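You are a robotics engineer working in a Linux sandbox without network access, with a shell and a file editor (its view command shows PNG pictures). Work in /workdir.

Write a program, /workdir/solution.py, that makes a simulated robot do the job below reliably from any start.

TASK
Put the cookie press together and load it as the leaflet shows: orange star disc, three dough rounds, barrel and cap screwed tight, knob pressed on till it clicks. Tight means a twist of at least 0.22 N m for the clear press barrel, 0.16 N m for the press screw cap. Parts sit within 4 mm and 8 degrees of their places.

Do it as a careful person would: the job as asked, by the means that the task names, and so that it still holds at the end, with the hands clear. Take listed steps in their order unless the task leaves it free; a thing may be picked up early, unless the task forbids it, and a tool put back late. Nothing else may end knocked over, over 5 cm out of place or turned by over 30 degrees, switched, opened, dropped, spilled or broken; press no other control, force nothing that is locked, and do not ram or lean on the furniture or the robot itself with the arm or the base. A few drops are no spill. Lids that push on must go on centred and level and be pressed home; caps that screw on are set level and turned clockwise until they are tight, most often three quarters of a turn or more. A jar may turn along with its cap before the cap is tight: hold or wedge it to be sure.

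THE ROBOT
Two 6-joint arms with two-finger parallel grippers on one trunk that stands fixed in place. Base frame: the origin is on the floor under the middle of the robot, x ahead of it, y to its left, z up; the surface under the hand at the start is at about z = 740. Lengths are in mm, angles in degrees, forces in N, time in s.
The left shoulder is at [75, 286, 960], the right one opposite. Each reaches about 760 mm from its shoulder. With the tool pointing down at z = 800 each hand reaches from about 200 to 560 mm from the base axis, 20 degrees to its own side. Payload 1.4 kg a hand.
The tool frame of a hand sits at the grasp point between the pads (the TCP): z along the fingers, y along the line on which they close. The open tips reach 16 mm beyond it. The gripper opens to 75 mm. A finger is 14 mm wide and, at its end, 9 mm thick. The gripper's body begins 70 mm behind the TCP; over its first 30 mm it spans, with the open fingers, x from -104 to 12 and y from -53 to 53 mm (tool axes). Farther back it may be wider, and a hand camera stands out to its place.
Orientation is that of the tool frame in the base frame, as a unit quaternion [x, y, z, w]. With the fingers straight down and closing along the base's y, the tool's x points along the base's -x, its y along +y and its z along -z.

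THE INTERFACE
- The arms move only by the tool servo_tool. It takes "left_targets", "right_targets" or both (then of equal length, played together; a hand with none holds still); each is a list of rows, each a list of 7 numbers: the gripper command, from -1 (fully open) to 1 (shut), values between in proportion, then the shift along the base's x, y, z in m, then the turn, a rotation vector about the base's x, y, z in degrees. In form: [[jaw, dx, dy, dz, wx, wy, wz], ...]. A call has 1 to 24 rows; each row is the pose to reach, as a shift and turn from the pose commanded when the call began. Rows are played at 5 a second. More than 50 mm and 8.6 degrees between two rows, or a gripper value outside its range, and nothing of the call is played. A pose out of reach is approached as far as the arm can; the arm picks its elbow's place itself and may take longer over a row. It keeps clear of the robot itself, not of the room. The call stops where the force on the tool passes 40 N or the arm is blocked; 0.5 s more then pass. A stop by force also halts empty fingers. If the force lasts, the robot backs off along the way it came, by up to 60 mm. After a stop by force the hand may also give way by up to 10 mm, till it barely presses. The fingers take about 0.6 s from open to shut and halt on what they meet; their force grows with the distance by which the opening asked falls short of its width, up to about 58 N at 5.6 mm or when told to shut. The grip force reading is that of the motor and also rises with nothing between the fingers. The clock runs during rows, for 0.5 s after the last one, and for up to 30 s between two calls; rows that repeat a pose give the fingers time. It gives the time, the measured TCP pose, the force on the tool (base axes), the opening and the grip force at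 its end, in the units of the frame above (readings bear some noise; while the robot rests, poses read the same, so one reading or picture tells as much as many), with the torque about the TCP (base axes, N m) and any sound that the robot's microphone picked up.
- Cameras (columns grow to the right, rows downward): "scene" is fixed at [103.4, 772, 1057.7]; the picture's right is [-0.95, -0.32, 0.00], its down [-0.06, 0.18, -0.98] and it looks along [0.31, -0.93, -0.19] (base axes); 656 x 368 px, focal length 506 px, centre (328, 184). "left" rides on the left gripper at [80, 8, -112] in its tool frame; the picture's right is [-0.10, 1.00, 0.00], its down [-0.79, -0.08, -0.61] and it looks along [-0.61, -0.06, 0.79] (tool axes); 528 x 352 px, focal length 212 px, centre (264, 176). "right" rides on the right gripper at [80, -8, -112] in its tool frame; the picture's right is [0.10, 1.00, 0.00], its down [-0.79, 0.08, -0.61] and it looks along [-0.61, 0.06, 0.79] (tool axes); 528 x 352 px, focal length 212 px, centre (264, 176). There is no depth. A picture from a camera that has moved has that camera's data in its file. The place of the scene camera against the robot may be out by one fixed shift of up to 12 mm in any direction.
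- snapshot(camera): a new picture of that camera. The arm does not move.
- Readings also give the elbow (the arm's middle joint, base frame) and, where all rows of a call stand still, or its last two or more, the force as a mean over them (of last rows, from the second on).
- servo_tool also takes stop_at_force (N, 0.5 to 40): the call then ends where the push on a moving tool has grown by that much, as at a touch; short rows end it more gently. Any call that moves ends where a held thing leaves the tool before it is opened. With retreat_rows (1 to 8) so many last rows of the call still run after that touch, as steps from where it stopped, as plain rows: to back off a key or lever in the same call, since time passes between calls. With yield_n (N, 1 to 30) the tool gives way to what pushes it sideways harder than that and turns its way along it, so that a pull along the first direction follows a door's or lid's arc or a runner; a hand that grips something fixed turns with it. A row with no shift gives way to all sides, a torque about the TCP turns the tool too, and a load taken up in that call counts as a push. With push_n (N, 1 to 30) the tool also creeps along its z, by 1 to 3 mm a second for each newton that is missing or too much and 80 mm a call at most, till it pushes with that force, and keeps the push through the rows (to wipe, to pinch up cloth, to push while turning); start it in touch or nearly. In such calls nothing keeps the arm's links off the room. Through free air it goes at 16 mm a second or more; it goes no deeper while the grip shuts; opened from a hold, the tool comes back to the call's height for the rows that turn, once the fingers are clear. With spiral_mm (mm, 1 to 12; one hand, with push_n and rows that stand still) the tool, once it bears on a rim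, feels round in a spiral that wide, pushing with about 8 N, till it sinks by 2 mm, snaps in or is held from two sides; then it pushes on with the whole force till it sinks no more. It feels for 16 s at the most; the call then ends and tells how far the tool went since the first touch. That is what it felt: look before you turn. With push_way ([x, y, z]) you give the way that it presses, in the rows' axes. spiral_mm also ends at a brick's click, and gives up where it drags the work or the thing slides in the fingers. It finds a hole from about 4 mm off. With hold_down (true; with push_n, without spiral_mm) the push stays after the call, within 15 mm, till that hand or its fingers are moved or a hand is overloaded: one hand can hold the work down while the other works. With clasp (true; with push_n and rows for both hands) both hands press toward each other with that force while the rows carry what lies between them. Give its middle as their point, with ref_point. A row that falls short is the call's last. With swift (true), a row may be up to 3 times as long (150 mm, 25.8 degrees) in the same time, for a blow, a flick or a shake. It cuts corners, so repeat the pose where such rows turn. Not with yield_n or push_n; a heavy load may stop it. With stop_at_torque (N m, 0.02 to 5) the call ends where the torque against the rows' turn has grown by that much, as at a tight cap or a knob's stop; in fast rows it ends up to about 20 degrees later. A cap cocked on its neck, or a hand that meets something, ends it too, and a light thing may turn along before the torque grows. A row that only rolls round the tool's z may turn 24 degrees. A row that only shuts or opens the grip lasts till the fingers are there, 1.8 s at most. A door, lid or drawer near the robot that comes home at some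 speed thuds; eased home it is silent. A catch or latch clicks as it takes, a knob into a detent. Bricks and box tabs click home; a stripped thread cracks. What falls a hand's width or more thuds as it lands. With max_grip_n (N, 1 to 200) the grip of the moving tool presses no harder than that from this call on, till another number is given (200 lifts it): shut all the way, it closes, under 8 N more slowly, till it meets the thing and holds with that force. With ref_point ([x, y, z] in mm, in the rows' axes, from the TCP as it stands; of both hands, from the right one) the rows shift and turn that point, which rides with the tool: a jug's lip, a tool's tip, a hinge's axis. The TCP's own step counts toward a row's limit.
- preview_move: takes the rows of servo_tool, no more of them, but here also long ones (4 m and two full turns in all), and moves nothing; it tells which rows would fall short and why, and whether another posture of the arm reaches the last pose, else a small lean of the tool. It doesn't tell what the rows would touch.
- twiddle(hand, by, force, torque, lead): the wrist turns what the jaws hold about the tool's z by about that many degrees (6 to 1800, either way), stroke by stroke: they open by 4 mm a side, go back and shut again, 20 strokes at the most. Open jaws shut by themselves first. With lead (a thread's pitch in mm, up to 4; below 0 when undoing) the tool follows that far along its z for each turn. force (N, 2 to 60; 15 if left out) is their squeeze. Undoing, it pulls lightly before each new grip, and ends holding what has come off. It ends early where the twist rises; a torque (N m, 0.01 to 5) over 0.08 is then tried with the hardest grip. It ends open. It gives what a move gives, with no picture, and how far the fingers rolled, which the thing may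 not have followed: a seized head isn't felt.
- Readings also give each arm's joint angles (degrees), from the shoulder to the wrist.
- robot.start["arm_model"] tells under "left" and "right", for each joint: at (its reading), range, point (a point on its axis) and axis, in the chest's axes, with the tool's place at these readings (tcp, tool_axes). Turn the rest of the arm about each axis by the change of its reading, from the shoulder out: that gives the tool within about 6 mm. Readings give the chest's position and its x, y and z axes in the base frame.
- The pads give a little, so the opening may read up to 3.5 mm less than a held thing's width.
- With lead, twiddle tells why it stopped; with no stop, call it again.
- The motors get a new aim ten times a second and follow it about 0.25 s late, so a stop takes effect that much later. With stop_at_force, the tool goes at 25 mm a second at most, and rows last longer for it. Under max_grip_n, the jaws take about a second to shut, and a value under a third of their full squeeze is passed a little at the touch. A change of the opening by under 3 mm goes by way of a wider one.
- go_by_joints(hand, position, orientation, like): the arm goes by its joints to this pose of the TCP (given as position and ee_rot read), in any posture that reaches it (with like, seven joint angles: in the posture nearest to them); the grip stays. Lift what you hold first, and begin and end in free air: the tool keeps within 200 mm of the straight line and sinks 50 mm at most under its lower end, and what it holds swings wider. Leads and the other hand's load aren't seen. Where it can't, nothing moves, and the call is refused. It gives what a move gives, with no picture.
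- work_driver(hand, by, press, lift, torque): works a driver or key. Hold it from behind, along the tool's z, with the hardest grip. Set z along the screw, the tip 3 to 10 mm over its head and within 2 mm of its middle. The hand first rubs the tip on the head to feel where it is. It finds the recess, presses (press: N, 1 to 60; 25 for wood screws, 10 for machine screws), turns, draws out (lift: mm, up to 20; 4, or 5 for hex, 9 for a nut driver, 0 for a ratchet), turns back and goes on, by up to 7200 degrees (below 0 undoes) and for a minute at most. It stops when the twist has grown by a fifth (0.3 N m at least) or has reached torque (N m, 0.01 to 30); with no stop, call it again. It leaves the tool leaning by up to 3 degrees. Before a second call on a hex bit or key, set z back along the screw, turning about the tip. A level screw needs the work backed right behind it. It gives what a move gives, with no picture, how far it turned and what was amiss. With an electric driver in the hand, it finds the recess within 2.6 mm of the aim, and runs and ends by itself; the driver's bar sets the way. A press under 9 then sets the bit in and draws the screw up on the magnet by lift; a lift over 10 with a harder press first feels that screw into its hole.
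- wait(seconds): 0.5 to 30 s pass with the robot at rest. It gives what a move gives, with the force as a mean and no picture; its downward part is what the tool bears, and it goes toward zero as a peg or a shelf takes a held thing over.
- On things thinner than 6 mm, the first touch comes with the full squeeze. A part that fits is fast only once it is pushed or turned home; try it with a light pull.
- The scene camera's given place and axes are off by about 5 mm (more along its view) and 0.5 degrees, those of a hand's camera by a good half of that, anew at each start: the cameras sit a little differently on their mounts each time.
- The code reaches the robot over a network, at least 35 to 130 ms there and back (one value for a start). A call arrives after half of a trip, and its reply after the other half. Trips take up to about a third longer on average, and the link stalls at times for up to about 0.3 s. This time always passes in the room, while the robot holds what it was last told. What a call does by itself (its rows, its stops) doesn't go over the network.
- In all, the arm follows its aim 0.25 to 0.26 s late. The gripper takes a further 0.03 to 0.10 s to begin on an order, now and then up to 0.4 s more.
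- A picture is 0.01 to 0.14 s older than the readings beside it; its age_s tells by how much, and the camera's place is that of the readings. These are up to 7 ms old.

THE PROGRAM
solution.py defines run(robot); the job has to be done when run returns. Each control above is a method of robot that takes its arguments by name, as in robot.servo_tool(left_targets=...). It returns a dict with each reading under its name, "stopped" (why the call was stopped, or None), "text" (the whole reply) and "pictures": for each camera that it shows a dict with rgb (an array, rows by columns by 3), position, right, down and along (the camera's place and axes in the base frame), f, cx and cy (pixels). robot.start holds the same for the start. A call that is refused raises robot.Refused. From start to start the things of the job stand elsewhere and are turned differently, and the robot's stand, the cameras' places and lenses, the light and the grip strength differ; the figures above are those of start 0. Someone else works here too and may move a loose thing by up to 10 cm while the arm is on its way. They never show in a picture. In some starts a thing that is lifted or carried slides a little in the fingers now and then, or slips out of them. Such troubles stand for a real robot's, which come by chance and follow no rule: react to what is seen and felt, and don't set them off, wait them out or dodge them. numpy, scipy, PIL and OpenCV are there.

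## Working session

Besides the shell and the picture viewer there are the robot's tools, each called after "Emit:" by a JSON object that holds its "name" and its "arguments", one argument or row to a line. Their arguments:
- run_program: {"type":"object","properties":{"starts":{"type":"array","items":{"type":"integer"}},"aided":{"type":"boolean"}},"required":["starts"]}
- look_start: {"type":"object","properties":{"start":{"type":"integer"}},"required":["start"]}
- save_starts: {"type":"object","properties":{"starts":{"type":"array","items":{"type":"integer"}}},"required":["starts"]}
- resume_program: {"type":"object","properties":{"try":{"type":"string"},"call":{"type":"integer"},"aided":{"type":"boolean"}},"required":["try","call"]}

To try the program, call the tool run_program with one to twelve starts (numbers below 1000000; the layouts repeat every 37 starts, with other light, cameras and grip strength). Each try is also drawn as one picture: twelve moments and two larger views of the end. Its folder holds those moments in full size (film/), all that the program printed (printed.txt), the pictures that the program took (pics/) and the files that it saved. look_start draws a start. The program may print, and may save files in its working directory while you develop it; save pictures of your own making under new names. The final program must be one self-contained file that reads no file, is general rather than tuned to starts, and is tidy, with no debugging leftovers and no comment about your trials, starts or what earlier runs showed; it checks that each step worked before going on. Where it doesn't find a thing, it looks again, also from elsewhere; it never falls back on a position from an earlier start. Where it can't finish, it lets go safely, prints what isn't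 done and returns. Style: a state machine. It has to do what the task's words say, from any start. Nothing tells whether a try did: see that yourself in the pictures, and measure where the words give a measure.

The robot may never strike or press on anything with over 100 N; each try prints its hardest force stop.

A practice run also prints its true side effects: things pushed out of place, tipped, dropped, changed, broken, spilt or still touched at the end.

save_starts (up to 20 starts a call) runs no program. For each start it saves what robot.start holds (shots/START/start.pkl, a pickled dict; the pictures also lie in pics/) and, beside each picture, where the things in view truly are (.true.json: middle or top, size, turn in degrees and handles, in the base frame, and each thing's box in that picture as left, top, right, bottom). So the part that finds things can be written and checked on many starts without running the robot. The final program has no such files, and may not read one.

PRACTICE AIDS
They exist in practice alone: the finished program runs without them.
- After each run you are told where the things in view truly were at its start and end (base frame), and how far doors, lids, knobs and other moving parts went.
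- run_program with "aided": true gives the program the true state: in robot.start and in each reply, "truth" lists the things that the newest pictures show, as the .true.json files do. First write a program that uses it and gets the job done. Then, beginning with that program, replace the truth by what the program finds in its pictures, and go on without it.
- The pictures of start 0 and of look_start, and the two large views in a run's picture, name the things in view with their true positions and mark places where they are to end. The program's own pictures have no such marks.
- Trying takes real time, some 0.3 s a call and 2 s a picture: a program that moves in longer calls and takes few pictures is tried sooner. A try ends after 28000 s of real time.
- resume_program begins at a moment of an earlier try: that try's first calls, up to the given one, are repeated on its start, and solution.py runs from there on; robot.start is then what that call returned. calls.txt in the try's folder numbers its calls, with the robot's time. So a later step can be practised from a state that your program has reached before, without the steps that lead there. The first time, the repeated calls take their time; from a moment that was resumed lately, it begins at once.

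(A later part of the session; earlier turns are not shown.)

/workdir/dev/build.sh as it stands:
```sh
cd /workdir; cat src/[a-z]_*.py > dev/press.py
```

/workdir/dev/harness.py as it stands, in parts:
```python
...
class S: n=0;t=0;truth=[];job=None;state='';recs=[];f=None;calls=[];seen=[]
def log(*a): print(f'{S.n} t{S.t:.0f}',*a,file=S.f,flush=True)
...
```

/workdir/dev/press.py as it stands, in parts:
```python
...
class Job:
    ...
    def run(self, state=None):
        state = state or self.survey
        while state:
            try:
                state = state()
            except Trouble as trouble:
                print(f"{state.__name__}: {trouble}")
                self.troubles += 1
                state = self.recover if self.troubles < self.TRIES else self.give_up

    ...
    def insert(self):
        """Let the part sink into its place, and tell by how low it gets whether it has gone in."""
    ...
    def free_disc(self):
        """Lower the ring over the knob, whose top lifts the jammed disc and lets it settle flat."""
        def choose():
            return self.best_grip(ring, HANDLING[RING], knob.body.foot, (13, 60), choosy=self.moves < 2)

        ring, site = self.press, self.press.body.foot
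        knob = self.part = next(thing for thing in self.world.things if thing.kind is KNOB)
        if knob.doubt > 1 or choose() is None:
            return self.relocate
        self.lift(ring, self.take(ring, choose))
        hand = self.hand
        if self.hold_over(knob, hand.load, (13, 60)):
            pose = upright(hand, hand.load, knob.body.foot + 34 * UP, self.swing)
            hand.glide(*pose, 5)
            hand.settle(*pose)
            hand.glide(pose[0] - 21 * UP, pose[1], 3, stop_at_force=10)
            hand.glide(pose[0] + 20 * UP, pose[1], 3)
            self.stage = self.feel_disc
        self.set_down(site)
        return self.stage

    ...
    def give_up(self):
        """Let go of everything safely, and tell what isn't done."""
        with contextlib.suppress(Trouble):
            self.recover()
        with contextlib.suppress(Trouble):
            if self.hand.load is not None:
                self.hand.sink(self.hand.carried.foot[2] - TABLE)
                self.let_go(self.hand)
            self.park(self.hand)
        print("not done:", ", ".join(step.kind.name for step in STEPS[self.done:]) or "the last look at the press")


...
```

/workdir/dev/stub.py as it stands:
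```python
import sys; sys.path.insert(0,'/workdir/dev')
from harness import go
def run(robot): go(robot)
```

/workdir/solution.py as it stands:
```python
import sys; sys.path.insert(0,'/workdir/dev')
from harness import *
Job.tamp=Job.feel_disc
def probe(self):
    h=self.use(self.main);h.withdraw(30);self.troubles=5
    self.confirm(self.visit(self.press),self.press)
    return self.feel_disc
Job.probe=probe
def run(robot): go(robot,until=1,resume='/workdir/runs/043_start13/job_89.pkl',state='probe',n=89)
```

```bash
cd /workdir; cat src/e_hands.py src/f_plan.py
```

```text
# ---------------------------------------------------------------- moving the arms

# With the elbow's angle under this, the arm is nearly straight and the hand swings at each quick move.
STRAIGHT = 42.0

# The front edge (x, z) of the bench that carries the arms, which the hand cameras have to keep clear of.
BENCH = np.array([165.0, 853.0])


def steps_between(a, b, step, angle=7.0):
    """Into how many rows the way between two poses has to be cut."""
    return 1 + int(max(np.linalg.norm(b[0] - a[0]) / step, np.linalg.norm(turn_of(b[1] @ a[1].T)) / angle))


class Link:
    """The robot, its latest readings and the sounds that it has heard."""

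    def __init__(self, robot):
        self.robot, self.now, self.heard = robot, robot.start, ""

    def servo(self, **arguments):
        try:
            self.now = self.robot.servo_tool(**arguments)
        except self.robot.Refused as refusal:
            raise Trouble(f"a move was refused ({refusal})") from refusal
        self.heard += str(self.now.get("heard", ""))
        return self.now


class Hand:
    """An arm with its gripper and camera.

    load is the body that it holds, in the tool's frame; lost is where the last one slipped out.
    """

    def __init__(self, link, name, side):
        self.link, self.name, self.side, self.arm = link, name, side, Kinematics(side)
        self.jaw, self.load, self.lost, self.white = -1.0, None, None, None
        tcp, axes = self.told_pose
        eye, eye_axes = camera_pose(link.now["pictures"][name])
        self.told_mount = (eye - tcp) @ axes, axes.T @ eye_axes
        self.eye = self.told_mount[0]

    def reading(self, name):
        return np.array(self.link.now[f"{self.name}_{name}"], float)

    @property
    def width(self):
        return float(self.reading("gripper_width"))

    @property
    def told_pose(self):
        return self.reading("position"), Rotation.from_quat(self.reading("ee_rot")).as_matrix()

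    @property
    def q(self):
        q = self.arm.joints(*self.told_pose)
        return np.delete(self.reading("joint angles"), 2) if q is None else q

    @property
    def pose(self):
        return self.arm.true_pose(self.q)

    @property
    def carried(self):
        return self.load.placed(*self.pose)

    def facing(self, point, swing=0.0, pitch=0.0):
        """Tool axes at a point, swung from the direction in which the arm reaches out to it."""
        return attitude(bearing(point - self.arm.base) + swing, pitch)

    def reaches(self, tcp, axes, slack=2.0):
        """The joint angles for a pose, or None if it is too near the arm's limits or the bench."""
        q = self.arm.solve(tcp, axes, 2)
        if self.arm.slack(q) < slack:
            return None
        tcp, axes, _ = self.arm.chain(q)
        camera = tcp + axes @ self.told_mount[0]
        return q if np.linalg.norm((camera[::2] - BENCH).clip(0)) > 26 + slack else None

    def aim(self, tcp, axes):
        """What the readings will say at a true pose."""
        q = self.arm.solve(tcp, axes)
        if self.arm.slack(q) < -2:
            raise Trouble(f"the {self.name} arm can't reach far enough")
        return self.arm.chain(q)[:2]

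    def servo(self, moves, **options):
        """Play rows of a shift and a turn; False if the call was stopped."""
        rows = [[float(v) for v in (self.jaw, *np.divide(shift, 1000), *spin)] for shift, spin in moves]
        stopped = self.link.servo(**{f"{self.name}_targets": rows}, **options)["stopped"]
        if self.load is not None and (self.width < 3 or "left the tool" in (stopped or "")):
            self.lost, self.load = self.carried, None
            raise Trouble(f"the {self.name} hand lost its load")
        return not stopped

    def eased(self, poses):
        """These poses, with short steps and a rest added where the arm is nearly straight."""
        way, last, rest = [], self.q, 0
        for pose in poses:
            q = self.arm.joints(*pose)
            q = last if q is None else q
            count = int(abs(min(q[2], STRAIGHT) - min(last[2], STRAIGHT)) / 0.4)
            way += [self.arm.chain(between)[:2] for between in np.linspace(last, q, count + 2)[1:-1]] + [pose]
            last, rest = q, 8 if count else max(0, rest - 1)
        return way + way[-1:] * rest

    def play(self, poses, **options):
        """Go through poses as the readings tell them, which also takes out the arm's lag so far."""
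        poses = self.eased(poses)
        for first in range(0, len(poses), 22):
            tcp, axes = self.told_pose
            moves = [(p - tcp, turn_of(a @ axes.T)) for p, a in poses[first:first + 22]]
            if not self.servo(moves, **options):
                return False
        return True

    def nudge(self, shift=(0, 0, 0), rest=0, **options):
        """Shift from the commanded pose, then stand still for some rows."""
        return self.servo([(shift, np.zeros(3))] * (1 + rest), **options)

    def screw(self, angle, rows=1, rest=0, **options):
        """Turn clockwise about the true vertical, from the commanded pose."""
        tcp, axes = self.pose
        (start, start_axes), *poses = (self.aim(tcp, turn(-a * UP) @ axes) for a in np.linspace(0, angle, rows + 1))
        return self.servo([(p - start, turn_of(a @ start_axes.T)) for p, a in poses + poses[-1:] * rest], **options)

    def glide(self, tcp, axes, step=15.0, **options):
        """Go straight to a pose."""
        start, goal = self.told_pose, self.aim(tcp, axes)
        spin = turn_of(goal[1] @ start[1].T)
        shares = np.linspace(0, 1, steps_between(start, goal, step) + 1)[1:]
        poses = [(start[0] + s * (goal[0] - start[0]), turn(s * spin) @ start[1]) for s in shares]
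        return self.play(poses + [goal], **options)

    def settle(self, tcp, axes, within=0.5):
        """Come to rest right at a pose, always from the same side so that friction acts alike."""
        goal = self.aim(tcp, axes)
        detour = goal[0] + self.facing(tcp) @ [0, 3, -3], goal[1]
        for _ in range(4):
            if apart(self.told_pose[0], goal[0]) < within and abs(self.told_pose[0][2] - goal[0][2]) < 1.5:
                return
            self.play([detour, detour, goal, goal])

    def follow(self, way):
        """Go along joint angles."""
        poses = [self.arm.chain(q)[:2] for q in way]
        if not self.play(poses + poses[-1:]):
            raise Trouble(f"the {self.name} arm was stopped on its way")

    def sink(self, depth, force=5.0):
        """Feel downward, by about this depth at most, till the tool bears on something."""
        tcp, axes = self.pose
        way = self.aim(tcp - depth * UP, axes)[0] - self.aim(tcp, axes)[0]
        push = {"push_n": force, "push_way": list(way / np.linalg.norm(way))}
        height, rows = tcp[2], min(23, int(depth / 4))
        while height > tcp[2] - depth - 8:
            self.nudge(rest=rows, **push)
            before, height, rows = height, self.pose[0][2], 2
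            if before - height < 1.5:
                return

    def ease_off(self):
        """Rise just so far that the tool bears on nothing."""
        height = self.pose[0][2]
        for _ in range(8):
            if self.pose[0][2] < height + 1.2:
                self.nudge(2.5 * UP)

    def withdraw(self, distance):
        """Go back and up, as far as the arm reaches."""
        tcp, axes = self.pose
        for share, way in itertools.product((1, 0.75, 0.5, 0.25), (UP - axes[:, 2], -axes[:, 2])):
            goal = tcp + share * distance * way / np.linalg.norm(way)
            if self.reaches(goal, axes, 0) is not None:
                self.glide(goal, axes, 10)
                return

    def grip(self, force):
        self.jaw = 1.0
        self.nudge(rest=1, max_grip_n=force)

    def open(self, width=75.0):
        jaw = 1 - min(width, 75) / 37.5
        if jaw != self.jaw:
            self.jaw, self.load = jaw, None
            self.nudge()

    def look(self):
        view = View(self, self.link.robot.snapshot(camera=self.name)["pictures"][self.name])
        if self.white is not None:
            view.balance()
        return view

    def inspect_load(self):
        """Take a picture and see in it how the load sits in the fingers."""
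        view = self.look()
        x, y, z = view.tool.T
        before = self.load.placed(view.tcp, view.tool)
        body, _ = view.fit(before, np.vstack([shifts((x, 5), (y, 1.5), (z, 5)), leans((y, 6))]), held=True)
        points = before.contour(view.eye)[0]
        moved = body.foot + (points - before.foot) @ before.axes @ body.axes.T
        if np.linalg.norm(view.project(moved) - view.project(points), axis=1).mean() > 1.5:
            self.load = view.load = body.within(view.tcp, view.tool)
        return view

    def deepen(self, drop):
        """Take the load to be this much lower than thought, along the ray on which the camera sees it."""
        ray = self.load.middle - self.eye
        self.load = self.load.moved(np.append(-drop * ray / (ray @ self.load.axes[:, 2]), np.zeros(3)))

    def calibrate(self, views):
        """Find the camera's place by the fingers, and its white balance by the table."""
        self.eye = self.eye - np.median([view.finger_offset() for view in views], axis=0)
        self.white = np.median([c for c in map(View.table_colour, views) if c is not None], axis=0)
        for view in views:
            view.locate()
            view.balance()


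# ---------------------------------------------------------------- planning

# Spheres that enclose a finger (x, z, radius) and the rest of the hand (x, y, z, radius), in tool axes.
FINGER_SPHERES = ([(x, 11, 5) for x in (3, -4)] + [(x, 1, 6) for x in (2, -6, -13)]
                  + [(x, -12, 7) for x in (2, -9, -20)] + [(x, -27, 9) for x in (1, -14, -29)]
                  + [(x, -45, 11) for x in (0, -15, -30, -45)])
BODY_SPHERES = ([(x, y, -79, 20) for x in (-86, -59, -32, -5) for y in (-37, -12, 12, 37)]
                + [(80, 0, -112, 24), (45, 0, -130, 18), (-44, 0, -130, 48)])

# How far the fingertips reach beyond the TCP.
TIP = 16.0

# How far the wrist is wound either way for a stroke of screwing.
WIND = 110.0


class Handling(NamedTuple):
    """How a part is held: at what height, how far beyond the TCP, at what width and how hard.

    On their way to it the fingers are wider by play.
    """
    height: float
    beyond: float
    width: float
    force: float
    play: float = 24.0

    @property
    def opening(self):
        return min(75.0, self.width + self.play)

    def load(self, shape, pitch):
        """A body so held at this pitch, in the tool's frame."""
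        axes = attitude(0, pitch).T
        return Body(shape, self.beyond * UP - self.height * axes[:, 2], axes)

    def raised(self, height):
        return self._replace(height=self.height + height, force=200)

    def stretched(self):
        """The same with the very tips, for a thing at the end of the arm's reach."""
        return self._replace(beyond=self.beyond + 6)


HANDLING = {RING: Handling(14, 9, 58, 40), DISC: Handling(2, 14, 47, 25),
            BARREL: Handling(80, 8, 48, 200), COCOA: Handling(20, 8, 40, 15),
            VANILLA: Handling(20, 8, 40, 15), PLUNGER: Handling(68, 4, 11, 40),
            CAP: Handling(11, 11.5, 58, 40), KNOB: Handling(20, 10, 36, 200)}


class Grip(NamedTuple):
    """A way to take hold of a thing."""
    hand: Hand
    axes: np.ndarray
    handling: Handling

    def pose(self, body, back=0.0):
        """The tool's pose at the body, or so far back on its way there."""
        way = UP - self.axes[:, 2]
        point = body.foot + body.axes[:, 2] * self.handling.height
        return point - self.axes[:, 2] * self.handling.beyond + back * way / np.linalg.norm(way), self.axes


def pitch_of(load):
    """The tool's pitch at which a load stands upright."""
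    return math.degrees(math.atan2(-load.axes[0, 2], -load.axes[2, 2]))


def upright(hand, load, foot, swing):
    """The tool's pose with a load standing upright on a point."""
    axes = hand.facing(foot, swing, pitch_of(load))
    return foot - axes @ load.foot, axes


def spheres(hand, q, width, load=None):
    """Centres and radii of spheres round the fingers, the load, the hand and the forearm, in this order."""
    tcp, axes, (_, elbow, wrist, knuckle) = hand.arm.chain(q)
    local = [(x, side * (width / 2 + r - 1), z, r) for side in (-1, 1) for x, z, r in FINGER_SPHERES]
    for _, radius, low, high in load.shape.solids + load.shape.walls if load else ():
        local += [(*(load.foot + z * load.axes[:, 2]), radius) for z in np.arange(low + 4, high, 18)]
    local = np.array(local + BODY_SPHERES, float)
    true_tcp, true_axes = hand.arm.true_pose(q)
    links = np.vstack([knuckle, np.linspace(wrist, elbow, 5)]) + true_tcp - tcp
    return np.vstack([true_tcp + local[:, :3] @ true_axes.T, links]), np.append(local[:, 3], [45] * 6)


class Planner:
    """Finds free places, grips and ways among the things of a world.

    A hand looks at a thing from HOVER before it takes it. failed lists the poses at which that went wrong.
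    """

    HOVER = 50.0
    SWINGS = sorted(range(-105, 106, 15), key=abs)

    def __init__(self, world):
        self.world, self.grid = world, Grid()
        self.bare, self.leaflet, self.rest, self.failed = None, math.inf, [], []

    def map_table(self):
        """Work out where the table is bare, and where the leaflet and the discs' rest stand."""
        world, votes, weights = self.world, 0.0, 0.1
        for view in world.views:
            image, shown = view.overhead(self.grid, TABLE)
            weight = shown * view.nearness(self.grid)
            votes += weight * (((view.tint(image) / np.float32([0.07, 0.07, 0.2])) ** 2).sum(-1) < 1)
            weights += weight
        self.bare = cv2.medianBlur((votes > 0.4 * weights).astype(np.uint8), 3)
        discs = [t.body.foot for t in world.things if t.kind in (DISC, BLUE, YELLOW)]
        middle = np.abs(self.grid.y) < 150
        ends = (cv2.erode(self.bare, disk(10))[:, middle] * self.grid.x[:, None]).max(0)
        self.leaflet = max(np.percentile(ends, 15) + 10, *(t.body.foot[0] + 40 for t in world.things))
        along = max((a - b for a in discs for b in discs), key=np.linalg.norm)
        along = along / np.linalg.norm(along) if along.any() else AHEAD
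        self.rest = [(*(discs[0] + k * along)[:2], 32, TABLE + 10) for k in range(-90, 91, 15)]
        for thing in world.things:
            if thing.kind in PLAIN + (KNOB,):
                away = self.grid.distance_from(thing.body.foot) - thing.body.shape.radius
                if self.bare[(away > 14) & (away < 20)].mean() > 0.88:
                    self.bare[away <= 14] = 1
            if thing.doubt > 1:
                self.ground(thing)

    def ground(self, thing):
        """Take a thing's level for sure where it stands on the bare table, and doubt it elsewhere."""
        under = self.bare[self.grid.distance_from(thing.body.foot) < thing.body.shape.radius + 3]
        thing.doubt = 0.2 if under.size and under.mean() > 0.95 else 4.0
        if thing.doubt < 1:
            thing.level = thing.body.foot[2] = TABLE

    def obstacles(self, ignore=None):
        """Upright cylinders (x, y, radius, top) round all things but one."""
        columns = [column for body in self.world.others(ignore) for column in body.columns()]
        return np.reshape(self.rest + columns, (-1, 4))

    def room(self, centres, radii, obstacles):
        """The least gap between some spheres and the things or the leaning leaflet."""
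        aside = np.hypot(centres[:, :1] - obstacles[:, 0], centres[:, 1:2] - obstacles[:, 1]) - obstacles[:, 2]
        gaps = np.hypot(aside.clip(0), (centres[:, 2:] - obstacles[:, 3]).clip(0)).min(1, initial=999)
        leaflet = self.leaflet + 0.3 * (centres[:, 2] - TABLE) - centres[:, 0]
        return float((np.minimum(gaps, leaflet) - radii).min())

    def strain(self, hand, poses, width, obstacles, wanted):
        """The cost of these poses for want of room or for a straight arm; infinite if one can't be taken."""
        room, elbow = wanted, STRAIGHT + 4
        for pose in poses:
            q = hand.reaches(*pose)
            if q is None:
                return math.inf
            centres, radii = spheres(hand, q, width)
            body = (centres[:, 2] - radii - TABLE)[2 * len(FINGER_SPHERES):].min()
            room, elbow = min(room, body + 8, self.room(centres, radii, obstacles)), min(elbow, q[2])
        return (wanted - room) ** 2 / 3 + (STRAIGHT + 4 - elbow) ** 2 / 6 if room > 1 else math.inf

    def grip(self, hand, thing, handling, surcharges):
        """The cost and the best of a hand's grips on a thing, given what each pitch costs later on."""
        obstacles, best = self.obstacles(thing), (math.inf, None)
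        for (pitch, surcharge), swing in itertools.product(surcharges.items(), self.SWINGS):
            cost = pitch + surcharge + abs(swing) / 12
            if cost < best[0]:
                grip = Grip(hand, hand.facing(thing.body.foot, swing, pitch), handling)
                poses = [grip.pose(thing.body, back) for back in (0, self.HOVER, self.HOVER / 2)]
                cost += 25 * sum(steps_between(poses[0], pose, 12, 25) == 1 for pose in self.failed)
                best = cheapest([best, (cost + self.strain(hand, poses, handling.opening, obstacles, 16), grip)])
        return best

    def rake(self, thing, hands):
        """A way to set the shut fingertips on a thing's top with the wrist rolled, which reaches farthest."""
        obstacles, best = self.obstacles(thing), (math.inf, None)
        for hand, pitch, roll in itertools.product(hands, (45, 50, 55, 60), (90, -90)):
            axes = hand.facing(thing.body.foot, 0, pitch) @ about(2, roll)
            grip = Grip(hand, axes, Handling(thing.body.shape.height + 10, TIP, 0, 0, 4))
            poses = [grip.pose(thing.body, back) for back in (0, self.HOVER)]
            best = cheapest([best, (pitch + self.strain(hand, poses, 4, obstacles, 16), grip)])
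        return best[1]

    def delivery(self, hand, load, foot, heights, onto=None):
        """The cost and the best swing for holding a load upright at these heights over a point."""
        obstacles, best = self.obstacles(onto), (math.inf, None)
        for swing in self.SWINGS:
            if abs(swing) / 12 < best[0]:
                poses = [upright(hand, load, foot + height * UP, swing) for height in heights]
                best = cheapest([best, (abs(swing) / 12 + self.strain(hand, poses, 70, obstacles, 20), swing)])
        return best

    def spot_costs(self, thing, hands):
        """A map of how ill each place suits for standing a thing on, to be worked at by these hands."""
        margin = cv2.distanceTransform(np.pad(self.bare, 1), cv2.DIST_L2, 5)[1:-1, 1:-1] * CELL
        costs = np.where(margin > thing.body.shape.radius + 8, 3 * (60 - margin).clip(0), math.inf)
        for other in self.world.others(thing):
            gap = self.grid.distance_from(other.foot) - other.shape.radius - thing.body.shape.radius
            wanted = 75 if other.shape.height > 50 else 50
            costs += np.where(gap > 18, 2 * (wanted - gap).clip(0), math.inf)
            base = min((hand.arm.base for hand in hands), key=lambda point: apart(point, other.foot))
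            if apart(base, other.foot) > 520:
                behind = other.foot + (base - other.foot) * 160 / apart(base, other.foot)
                costs += (120 - self.grid.distance_from(behind)).clip(0) * (apart(base, other.foot) - 520) / 100
        return costs

    def spots(self, thing, hand, heir):
        """Free places near a thing where one hand can stand it and another, or the same, take it; best first."""
        away = self.grid.distance_from(hand.arm.base)
        costs = self.spot_costs(thing, [heir]) + np.where((230 < away) & (away < 610), 0, math.inf)
        costs += 0.3 * self.grid.distance_from(thing.body.foot)
        costs += (np.abs(self.grid.distance_from(heir.arm.base) - 380) - 90).clip(0)
        while costs.min() < math.inf:
            place = self.grid.peak(-costs)[1]
            yield place
            costs[self.grid.distance_from(place) < 40] = math.inf

    def site(self, press, hands):
        """Where to build the press, and the hand that can screw on it there."""
        found = []
        for main, helper in (hands, hands[::-1]):
            near, far = (self.grid.distance_from(hand.arm.base) for hand in (main, helper))
            costs = self.spot_costs(press, hands) + np.where((270 < near) & (near < 435), 0, math.inf)
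            costs += 0.6 * (far - 440).clip(0) + 200 * (far > 620)
            costs += 2 * (near - 400).clip(0) + 2 * (330 - near).clip(0)
            costs += 110 * (self.grid.distance_from(press.body.foot) > CELL)
            cell, place = self.grid.peak(-costs)
            found.append((costs[cell], place, main))
        cost, place, main = cheapest(found)
        if cost == math.inf:
            raise Trouble("there is no free place for the press")
        return place, main

    def meeting(self, hand, holder):
        """Where one hand can turn the lifted press while the other holds its ring, and the holder's pitch."""
        obstacles, best = self.obstacles(), (math.inf, None)
        for x, y, z in itertools.product(range(280, 441, 40), range(40, 241, 40), (830, 860, 885)):
            place = np.array([x, y * hand.side, z], float)
            poses = [upright(hand, hand.load, place, swing) for swing in (0, WIND, -WIND)]
            cost = apart(place, hand.pose[0]) / 50 + (z - 830) / 10 + self.strain(hand, poses, 60, obstacles, 20)
            for pitch in (85, 80) if cost < best[0] else ():
                axes = holder.facing(place, 0, pitch)
                poses = [(place + 12 * UP - back * axes[:, 2], axes) for back in (90, 45, 4)]
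                strain = self.strain(holder, poses, 75, obstacles, 30)
                best = cheapest([best, (cost + 85 - pitch + strain, (place, pitch))])
        if best[1] is None:
            raise Trouble("the hands find no place to meet")
        return best[1]

    def way(self, hand, goal):
        """Joint angles, row by row, of the lowest way to a goal that keeps well clear of everything."""
        obstacles, best = self.obstacles(), (-math.inf, None)
        for height in (0, 880, 920, 960, 1000, 1050):
            stops = [hand.q, self.raised(hand, hand.q, height), self.raised(hand, goal, height), goal]
            way = stops[:1]
            for a, b in zip(stops, stops[1:]):
                if a is not b and np.abs(a - b).max() > 0.2:
                    probes = [hand.arm.chain(q)[:2] for q in np.linspace(a, b, 5)]
                    count = max(steps_between(p, q, 8, 1.8) for p, q in zip(probes, probes[1:]))
                    way += list(np.linspace(a, b, count + 1)[1:])
            rooms = []
            for q in way:
                centres, radii = spheres(hand, q, hand.width, hand.load)
                rooms.append(min(self.room(centres, radii, obstacles), (centres[:, 2] - radii).min() - TABLE - 25))
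            ramp = 6.0 * np.arange(len(way))
            wanted = np.minimum(np.minimum(rooms[0] + ramp, rooms[-1] + ramp[::-1]), 30)
            best = max(best, (min(rooms - wanted), way[1:] or [goal]), key=lambda found: found[0])
            if best[0] > -3:
                break
        return best[1]

    @staticmethod
    def raised(hand, q, height):
        """Joint angles with the tool at least this high, drawn in as far as that needs."""
        tcp, axes, _ = hand.arm.chain(q)
        inward = (hand.arm.base - tcp) * [1, 1, 0] / apart(hand.arm.base, tcp)
        for pull in range(0, 300, 15) if tcp[2] < height else ():
            found = hand.arm.joints(tcp + pull * inward + (height - tcp[2]) * UP, axes)
            if hand.arm.slack(found) > 2 and found[2] > STRAIGHT:
                return found
        return q
```

```bash
cd /workdir; cat dev/harness.py; cat dev/sum2.sh dev/brief.sh dev/ed.py
```

```text
import sys,time,pickle,copy,functools,traceback; sys.path.insert(0,'/workdir/dev')
import press as P
from press import *
np.set_printoptions(precision=1,suppress=True,linewidth=200)
NAMES={'orange disc':'orange','blue disc':'blue cl','yellow disc':'yellow fl','cocoa round':'cocoa','vanilla round':'vanilla','knob':'press knob','cap':'screw cap','ring':'foot ring','plunger':'plunger','barrel':'barrel','press':'foot ring'}
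class S: n=0;t=0;truth=[];job=None;state='';recs=[];f=None;calls=[];seen=[]
def log(*a): print(f'{S.n} t{S.t:.0f}',*a,file=S.f,flush=True)
def true_of(name,near):
    T=[t for t in S.truth if NAMES[name] in t['name']]
    return min(T,key=lambda t:np.linalg.norm(np.array(t['centre'])-near)) if T else None
def show(t): return 'none' if t is None else f"{[int(x) for x in t['centre']]} y{t.get('yaw',0):.0f} T{t.get('tilt')} z{t['foot_top_z'][0]:.0f}"
class Rec:
    def __init__(s,r): s.r=r;s.start=r.start;s.Refused=r.Refused
    def __getattr__(s,n):
        def g(**k):
            o=getattr(s.r,n)(**k);S.n+=1;S.t=o.get('t',S.t)
            if o.get('truth'): S.truth=o['truth']
            S.calls.append((S.n,S.state,n,k,{a:b for a,b in o.items() if a not in('pictures','text')}))
            if n=='servo_tool':
                S.job.link.now=o
                h='left' if 'left_targets' in k else 'right';opt={a:b for a,b in k.items() if 'targets' not in a and a!='push_way'}
                ex={a:b for a,b in o.items() if a in('heard',) or 'since' in a}
                if o['stopped'] or ex or set(opt)-{'stop_at_force'} or S.state in('insert','tighten'):
                    H=S.job.hands[h=='right'];p,R=H.pose
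                    log('   .',h[0],opt,'foot' if H.load else 'tcp',H.carried.foot if H.load else p,'yaw%.0f'%bearing([R[1,1],-R[0,1]]),'F',H.reading('wrist_force'),'Tz',o[h+'_torque'][2],'w',H.width,(o['stopped'] or '')[:90],ex or '')
            return o
        return g
def slim(v):
    v=copy.copy(v);v.name=v.hand.name;v.hand=None;v.sightings=[];return v
def hook(cls,name):
    def deco(f):
        old=getattr(cls,name);new=lambda *a,**k:f(old,*a,**k);new.__name__=new.__qualname__=name;setattr(cls,name,new)
    return deco
def part_name():
    J=S.job;return (J.carrying or J.press).kind.name
@hook(World,'measure')
def _(old,W,view,thing,*a):
    prior=thing.body;r=old(W,view,thing,*a);t=true_of(thing.kind.name,thing.body.middle)
    q=W.match(view,thing.kind,thing.body,1,W.others(thing))[1]
    S.recs.append(dict(tag='measure',n=S.n,state=S.state,done=S.job.done,kind=thing.kind,prior=prior,body=thing.body,others=W.others(thing),truth=S.truth,ok=r))
    s=''
    if view.load is not None and t:
        b=view.load.placed(view.tcp,view.tool);u=true_of(part_name(),b.middle)
        if u:
            e=(b.middle-thing.body.foot)-(np.array(u['centre'])-[*t['centre'][:2],740]);a=view.tool[:,1]
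            s=f"ERR {part_name()[:3]} {view.hand.name[0]} out {e@np.cross(a,UP):.1f} side {e@a:.1f} z {e[2]:.1f} pitch {pitch_of(view.load):.0f} T{u['tilt']}"
    log('  measure',thing.kind.name,r,'q%.2f'%q,thing.body.foot,'moved',thing.body.foot-prior.foot,'true',show(t),s)
    return r
@hook(Hand,'inspect_load')
def _(old,H,*a):
    prior=H.load;v=old(H,*a);b=H.load
    S.recs.append(dict(tag='load',n=S.n,state=S.state,done=S.job.done,prior=prior,body=b,truth=S.truth))
    if b is not prior: log('  LOAD',b.foot,'d',b.middle-prior.middle,'pitch %.1f d%.1f'%(pitch_of(b),pitch_of(b)-pitch_of(prior)),'w',H.width,'true',show(true_of(part_name(),H.carried.middle)))
    return v
@hook(Hand,'look')
def _(old,H):
    v=old(H);S.seen.append((dict(tag='look',n=S.n,state=S.state,done=S.job.done,truth=S.truth,press=S.job.press and (S.job.press.kind,S.job.press.body)),v,v.load))
    return v
@hook(Hand,'settle')
def _(old,H,tcp,axes,**k):
    n=S.n;e=H.pose[0]-tcp;r=old(H,tcp,axes,**k);log('  settle',e,'->',H.pose[0]-tcp,S.n-n,'calls');return r
@hook(Hand,'sink')
def _(old,H,*a,**k):
    r=old(H,*a,**k)
    if H.load: log('  SUNK',part_name(),'to %.1f'%(H.carried.foot[2]-740),'want',S.job.step.release if S.state=='insert' else 0)
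    return r
@hook(World,'trace')
def _(old,W,thing,*a):
    r=old(W,thing,*a);log('  TRACE',thing.kind.name,r,thing.body.foot,'true',show(true_of(thing.kind.name,thing.body.middle)));return r
@hook(View,'filling')
def _(old,v,*a):
    r=old(v,*a);log('  filling',r and r.name);return r
STATES=[n for n in vars(Job)][list(vars(Job)).index('survey'):]
def dump(J):
    rb,J.link.robot=J.link.robot,None;rg=[(v.rgb,v.free) for v in J.world.views]
    for v in J.world.views: v.rgb=v.free=None
    pickle.dump(J,open(f'job_{S.n}.pkl','wb'));J.link.robot=rb
    for v,(a,b) in zip(J.world.views,rg): v.rgb,v.free=a,b
for name in STATES:
    if callable(getattr(Job,name)) and getattr(Job,name).__code__.co_argcount==1:
        def f(old,J,name=name):
            S.state=name
            if name!='advance': log(name.upper(),J.step.kind.name if J.done<len(STEPS) else '')
            if name in('fetch','tighten','run_down','recover','place_ring','finish'): dump(J)
            if name=='fetch' and J.done>=S.until: return None
            try: return old(J)
            except Trouble as e: log('TROUBLE',e);raise
        hook(Job,name)(f)
def go(robot,until=99,resume=None,state=None,n=0):
    S.f=open('log.txt','w');S.until=until;rb=Rec(robot);S.n=n
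    try:
        if resume:
            J=pickle.load(open(resume,'rb'));J.link.robot=rb;J.link.now=robot.start;S.job=J;vars(J.planner).setdefault('failed',[]);J.run(getattr(J,state))
        else: J=S.job=Job(rb);J.run()
        log('END',J.done);print('done',J.done,'t',S.t,'cpu %.0f'%time.process_time())
    except Exception: traceback.print_exc(file=S.f);S.f.flush();print(traceback.format_exc()[-600:])
    finally:
        for r,v,_ in S.seen:
            w=slim(v);w.rgb=cv2.imencode('.png',w.rgb)[1];w.free=cv2.imencode('.png',w.free)[1];S.recs.append(dict(r,view=w))
        pickle.dump((S.recs,S.calls),open('recs.pkl','wb'))
# sh dev/sum2.sh run : troubles only
for d in /workdir/runs/${1}*; do echo "== $(basename $d): $(tail -1 $d/log.txt) | retries: $(grep "SUNK" $d/log.txt | awk '{d=$(NF-2)-$NF; if (d>4||d<-4) printf "%s:%s %.1f ", $1, substr($4,1,3), d}') | err: $(grep "ERR" $d/log.txt | sed 's/ t[0-9]* .*ERR//' | awk '{if ($5>2.4||$5<-2.4||$7>2.4||$7<-2.4) printf "%s:%s(%s,%s,%s)p%s ", $1,$2,$5,$7,$9,$11}')"
grep "TROUBLE\|TRACE.*True\|Error\|left the tool\|crack\|thud" $d/log.txt | sed -e 's/  */ /g' | cut -c1-${W:-130} | head -${N:-6}
done
# sh dev/brief.sh run from to : compact log lines between call numbers
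awk -v a=$2 -v b=$3 '$1>=a && $1<=b' /workdir/runs/$1/log.txt | grep -v settle | sed -e 's/  */ /g' -e "s/'stop_at_force'/sf/;s/'stop_at_torque'/st/;s/'max_grip_n'/g/;s/'push_n'/p/;s/ {}//;s/measure //;s/stopped in row/stop/" | cut -c1-${4:-175}
def sub(f,a,b,c=1):
    s=open(f).read();assert s.count(a)>=1,(f,a);assert c==0 or s.count(a)==c,(f,a,s.count(a));open(f,'w').write(s.replace(a,b))
A,B,C,D,E_,F,G=['/workdir/src/'+n+'.py' for n in('a_geometry','b_shapes','c_vision','d_world','e_hands','f_plan','g_job')]
```

```bash
cd /workdir; python3 - <<'E'
import sys; sys.path.insert(0,'dev'); from ed import *
sub(G,"(13, 60), choosy","(13, 115), choosy")
sub(G,"hand.load, (13, 60)):","hand.load, (13, 115)):")
E
sh dev/build.sh; sh dev/brief.sh 045_start13 89 400 150 | tail -50
```

```text
93 t167 press True q0.55 [349.1 -83.5 740. ] moved [ 0.3 -1.8 0. ] true [357, -79, 752] y-81 T0 z740 
93 t167 FEEL_DISC orange disc
97 t175 . r {p: 5.0} tcp [349.6 -84.4 779.6] yaw-8 F [-0.7 0.3 3.1] Tz 0.04 w 18.2 
98 t176 . r {p: 5.0} tcp [349.4 -84. 779.1] yaw-8 F [-0.5 -0.8 5.4] Tz 0.02 w 18.2 
102 t185 . r {p: 5.0} tcp [348.6 -83.9 781.2] yaw82 F [0. 0.5 3.7] Tz 0.02 w 18.2 
103 t186 . r {p: 5.0} tcp [348.4 -83.7 780.8] yaw82 F [-0.4 0.4 4.4] Tz -0.01 w 18.3 
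105 t189 TROUBLE the disc doesn't lie flat
105 t189 RECOVER orange disc
110 t195 press True q0.56 [348.9 -83.2 740. ] moved [ 0.1 -0.4 0. ] true [357, -79, 752] y-81 T0 z740 
110 t195 FREE_DISC orange disc
110 t195 RELOCATE orange disc
114 t206 knob False q0.00 [681.2 336.9 740. ] moved [0. 0. 0.] true [700, 436, 754] y-126 T0 z740 
114 t206 TRACE knob True [689.7 419.1 740. ] true [700, 436, 754] y-126 T0 z740
116 t208 knob True q0.38 [689.8 428.8 740. ] moved [0.1 9.7 0. ] true [700, 436, 754] y-126 T0 z740 
118 t210 knob True q0.33 [688.7 432.6 740. ] moved [0. 0. 0.] true [700, 436, 754] y-126 T0 z740 
123 t218 . l {g: 200} tcp [682.1 434.2 767.6] yaw-19 F [-1.1 -0.4 0.6] Tz 0.04 w 33.6 
128 t226 LOAD [ 8.8 -1.1 32.9] d [-6.9 -0.4 9.5] pitch 45.9 d0.9 w 33.6 true [367, 278, 794] y-156 T0 z780
130 t229 . l {p: 5.0} foot [351.2 277.4 740.2] yaw-49 F [ 0.7 -0.4 1.1] Tz 0.03 w 33.6 
131 t230 . l {p: 5.0} foot [356. 276.2 739.7] yaw-50 F [-0.8 -0.3 5.2] Tz 0.04 w 33.6 
131 t230 SUNK knob to -0.3 want 0
135 t234 knob True q0.51 [352.3 278. 740. ] moved [ 0.1 -0.2 0. ] true [359, 282, 754] y-157 T0 z740 
135 t234 FREE_DISC orange disc
139 t241 press True q0.45 [349.1 -82.3 740. ] moved [0.5 0.3 0. ] true [357, -79, 752] y-81 T0 z740 
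142 t246 . l {g: 40} tcp [349.8 -82.7 760.7] yaw-113 F [-1. 2.3 -0.5] Tz -0.02 w 57.2 
148 t256 knob False q0.00 [352.4 278.2 740. ] moved [0. 0. 0.] true [359, 282, 754] y-157 T0 z740 ERR pre l out 1.1 side 0.5 z -1.9 pitch -0 T1
148 t256 TRACE knob False [352.4 278.2 740. ] true [359, 282, 754] y-157 T0 z740
148 t256 TROUBLE the knob has left its place
148 t256 RECOVER orange disc
153 t266 . l {p: 5.0} foot [ 347.5 -110.3 741.9] yaw20 F [-1.4 0.8 -0.3] Tz -0.01 w 57.2 
154 t268 . l {p: 5.0} foot [ 347.6 -110.3 739.8] yaw20 F [0.1 1.1 1.5] Tz 0.01 w 57.2 
155 t269 . l {p: 5.0} foot [ 348.3 -110.5 739.9] yaw20 F [ 4.9 -6. 3.3] Tz 0.02 w 57.2 
155 t269 SUNK press to -0.1 want 0
159 t274 press True q0.41 [ 346.1 -109.1 740. ] moved [-0.2 -0.4 0. ] true [355, -104, 752] y52 T0 z740 
163 t284 press True q0.47 [ 346.5 -108.6 740. ] moved [0. 0.1 0. ] true [355, -104, 752] y52 T0 z740 
163 t284 FREE_DISC orange disc
167 t295 press True q0.51 [ 346.1 -108.2 740. ] moved [-0.3 0.3 0. ] true [355, -104, 752] y52 T0 z740 
170 t300 . l {g: 40} tcp [ 346.2 -108.3 760.6] yaw-145 F [ 0.8 -1.6 0.4] Tz 0.02 w 55.5 
176 t311 knob False q0.00 [352.2 278.5 740. ] moved [0. 0. 0.] true [359, 282, 754] y-157 T0 z740 ERR pre l out 2.1 side -0.6 z -1.1 pitch 0 T1
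176 t311 TRACE knob False [352.2 278.5 740. ] true [359, 282, 754] y-157 T0 z740
176 t311 TROUBLE the knob has left its place
176 t311 GIVE_UP orange disc
176 t311 RECOVER orange disc
181 t321 . l {p: 5.0} foot [ 349.4 -111.3 742.2] yaw20 F [-0.4 0.1 -0.6] Tz -0.02 w 55.5 
182 t322 . l {p: 5.0} foot [ 349.6 -111.1 739.7] yaw20 F [-2.4 2.1 1.7] Tz -0.01 w 55.5 
183 t324 . l {p: 5.0} foot [ 349.6 -111.4 739.6] yaw20 F [ 0.9 -0.8 3.3] Tz 0.0 w 55.5 
183 t324 SUNK press to -0.4 want 0
187 t327 press True q0.45 [ 348.5 -110.9 740. ] moved [-0.1 -0.4 0. ] true [357, -105, 752] y-143 T0 z740 
191 t338 press True q0.50 [ 348.9 -109.7 740. ] moved [0. 0.3 0. ] true [357, -105, 752] y-143 T0 z740 
192 t342 END 0
```

Emit:
{"name": "resume_program", "arguments": {
  "try": "043_start13",
  "call": 89,
  "aided": true
}}

```text
start 13: the program ran to its end; ended at 311 s after 85 calls; force stops 0; side effects: none; picture: runs/046_start13/film.png
truly, at the start (base frame, mm): press foot ring middle [509.0, 322.0, 752.0], turned -71.0 degrees; orange star disc middle [467.0, 201.0, 760.0], turned -84.0 degrees; cocoa dough round middle [476.0, -114.0, 752.0], turned -10.0 degrees; vanilla dough round middle [431.0, -7.0, 758.0], turned -111.0 degrees; cocoa dough round middle [626.0, 171.0, 752.0], turned 68.0 degrees; press plunger middle [515.0, 114.0, 785.0], turned 119.0 degrees; clear press barrel middle [426.0, 94.0, 787.0], turned 40.0 degrees; press screw cap middle [686.0, -106.0, 748.0], turned 154.0 degrees; red press knob middle [689.0, 344.0, 754.0], turned -126.0 degrees; yellow flower disc middle [388.0, 192.0, 760.0], turned -84.0 degrees; wooden disc rest middle [467.0, 201.0, 749.0], turned -84.0 degrees; brown carton middle [388.0, 464.0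, 754.0], turned -86.0 degrees; small white board middle [504.0, -15.0, 743.0], turned -100.0 degrees; blue clover disc middle [547.0, 210.0, 760.0], turned -84.0 degrees; yellow carton middle [498.0, 464.0, 754.0], turned -95.0 degrees; clear square lid middle [433.0, -322.0, 760.0], turned -90.0 degrees
truly, at the end (base frame, mm): press foot ring middle [357.0, -78.0, 752.0], turned 24.0 degrees; orange star disc middle [358.0, -78.0, 750.0], turned 25.0 degrees; cocoa dough round middle [476.0, -114.0, 752.0], turned -10.0 degrees; vanilla dough round middle [431.0, -7.0, 758.0], turned -111.0 degrees; cocoa dough round middle [626.0, 171.0, 752.0], turned 68.0 degrees; press plunger middle [515.0, 114.0, 785.0], turned 119.0 degrees; clear press barrel middle [426.0, 94.0, 787.0], turned 40.0 degrees; press screw cap middle [686.0, -106.0, 748.0], turned 154.0 degrees; red press knob middle [378.0, 277.0, 754.0], turned -157.0 degrees; small white board middle [504.0, -15.0, 743.0], turned -100.0 degrees; clear square lid middle [433.0, -322.0, 760.0], turned -90.0 degrees; yellow flower disc middle [388.0, 192.0, 760.0], turned -84.0 degrees; wooden disc rest middle [467.0, 201.0, 749.0], turned -84.0 degrees; blue clover disc middle [547.0, 210.0, 760.0], turned -84.0 degrees; yellow carton middle [498.0, 464.0, 754.0], turned -95.0 degrees; red divider strip middle [566.0, -427.0, 760.0], turned -90.0 degrees
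truly, parts that move: pink cookie mailer right inner wall turns from 90 (shut) to 0 (open) degrees: -0 at the start, -0 to -0 on the way, -0 at the end; pink cookie mailer right front ear turns from 90 (shut) to 0 (open) degrees: -0 at the start, -0 to -0 on the way, -0 at the end; pink cookie mailer right lid wing turns from 90 (shut) to 0 (open) degrees: 0 at the start, 0 to 0 on the way, 0 at the end; pink cookie mailer right back ear turns from 90 (shut) to 0 (open) degrees: 0 at the start, 0 to 0 on the way, 0 at the end; pink cookie mailer right wall top turns from 90 (shut) to 0 (open) degrees: -0 at the start, -0 to -0 on the way, -0 at the end
feel_disc: the disc doesn't lie flat
done 1 t 311.0 cpu 7
```

```bash
cd /workdir; sh dev/brief.sh 046_start13 135 400 150 | tail -40
```

```text
135 t237 press True q0.45 [348.9 -82.3 740. ] moved [0.5 0.5 0. ] true [357, -79, 752] y-81 T0 z740 
138 t242 . l {g: 40} tcp [349.7 -82.7 762.2] yaw-113 F [-1.5 1.1 0.1] Tz 0.03 w 56.9 
143 t250 knob True q0.55 [371.2 273.9 740. ] moved [-0.6 0.7 0. ] true [378, 277, 754] y-157 T0 z740 ERR pre l out 1.4 side 0.4 z -1.2 pitch -0 T1
153 t274 . l {p: 5.0} foot [349.3 -83.4 743.8] yaw-8 F [-0.2 -0.2 -0.1] Tz 0.0 w 56.9 
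154 t275 . l {p: 5.0} foot [349.2 -83.1 739.7] yaw-8 F [ 2. -1.8 2.3] Tz 0.01 w 56.9 
155 t276 . l {p: 5.0} foot [349.1 -83.2 739.3] yaw-8 F [ 2. -2.5 4. ] Tz 0.0 w 56.9 
155 t276 SUNK press to -0.7 want 0
159 t280 press True q0.49 [348. -82.4 740. ] moved [-0.1 -0.1 0. ] true [357, -78, 752] y24 T0 z740 
159 t280 FEEL_DISC orange disc
165 t295 . r {p: 5.0} tcp [350.2 -82.4 771.7] yaw-8 F [0.4 0. 0. ] Tz 0.02 w 18.1 
166 t296 . r {p: 5.0} tcp [350.3 -82.4 769.9] yaw-8 F [-0.6 -1.2 3.8] Tz -0.02 w 18.0 
167 t298 . r {p: 5.0} tcp [350.2 -82.3 769.6] yaw-8 F [-1. -1.1 5.5] Tz -0.04 w 18.0 
171 t307 . r {p: 5.0} tcp [348.5 -82. 770.2] yaw82 F [ 0.3 -0.6 2. ] Tz 0.03 w 18.0 
172 t308 . r {p: 5.0} tcp [348.4 -81.7 769.7] yaw82 F [-1.6 -0.8 4.9] Tz 0.02 w 18.0 
174 t311 FETCH barrel
174 t311 END 1
```

```bash
cd /workdir; python3 - <<'E'
import sys; sys.path.insert(0,'dev'); from ed import *
sub(G,"            except Trouble as trouble:\n                print","            except Exception as trouble:\n                print")
sub(G,"contextlib.suppress(Trouble)","contextlib.suppress(Exception)",2)
sub('dev/harness.py',"            except Trouble as e: log('TROUBLE',e);raise","            except Trouble as e: log('TROUBLE',e);raise\n            except Exception as e: log('TROUBLE Error',repr(e));traceback.print_exc(file=S.f);raise")
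E
sh dev/build.sh; cp dev/stub.py solution.py
```

```text
(no output)
```

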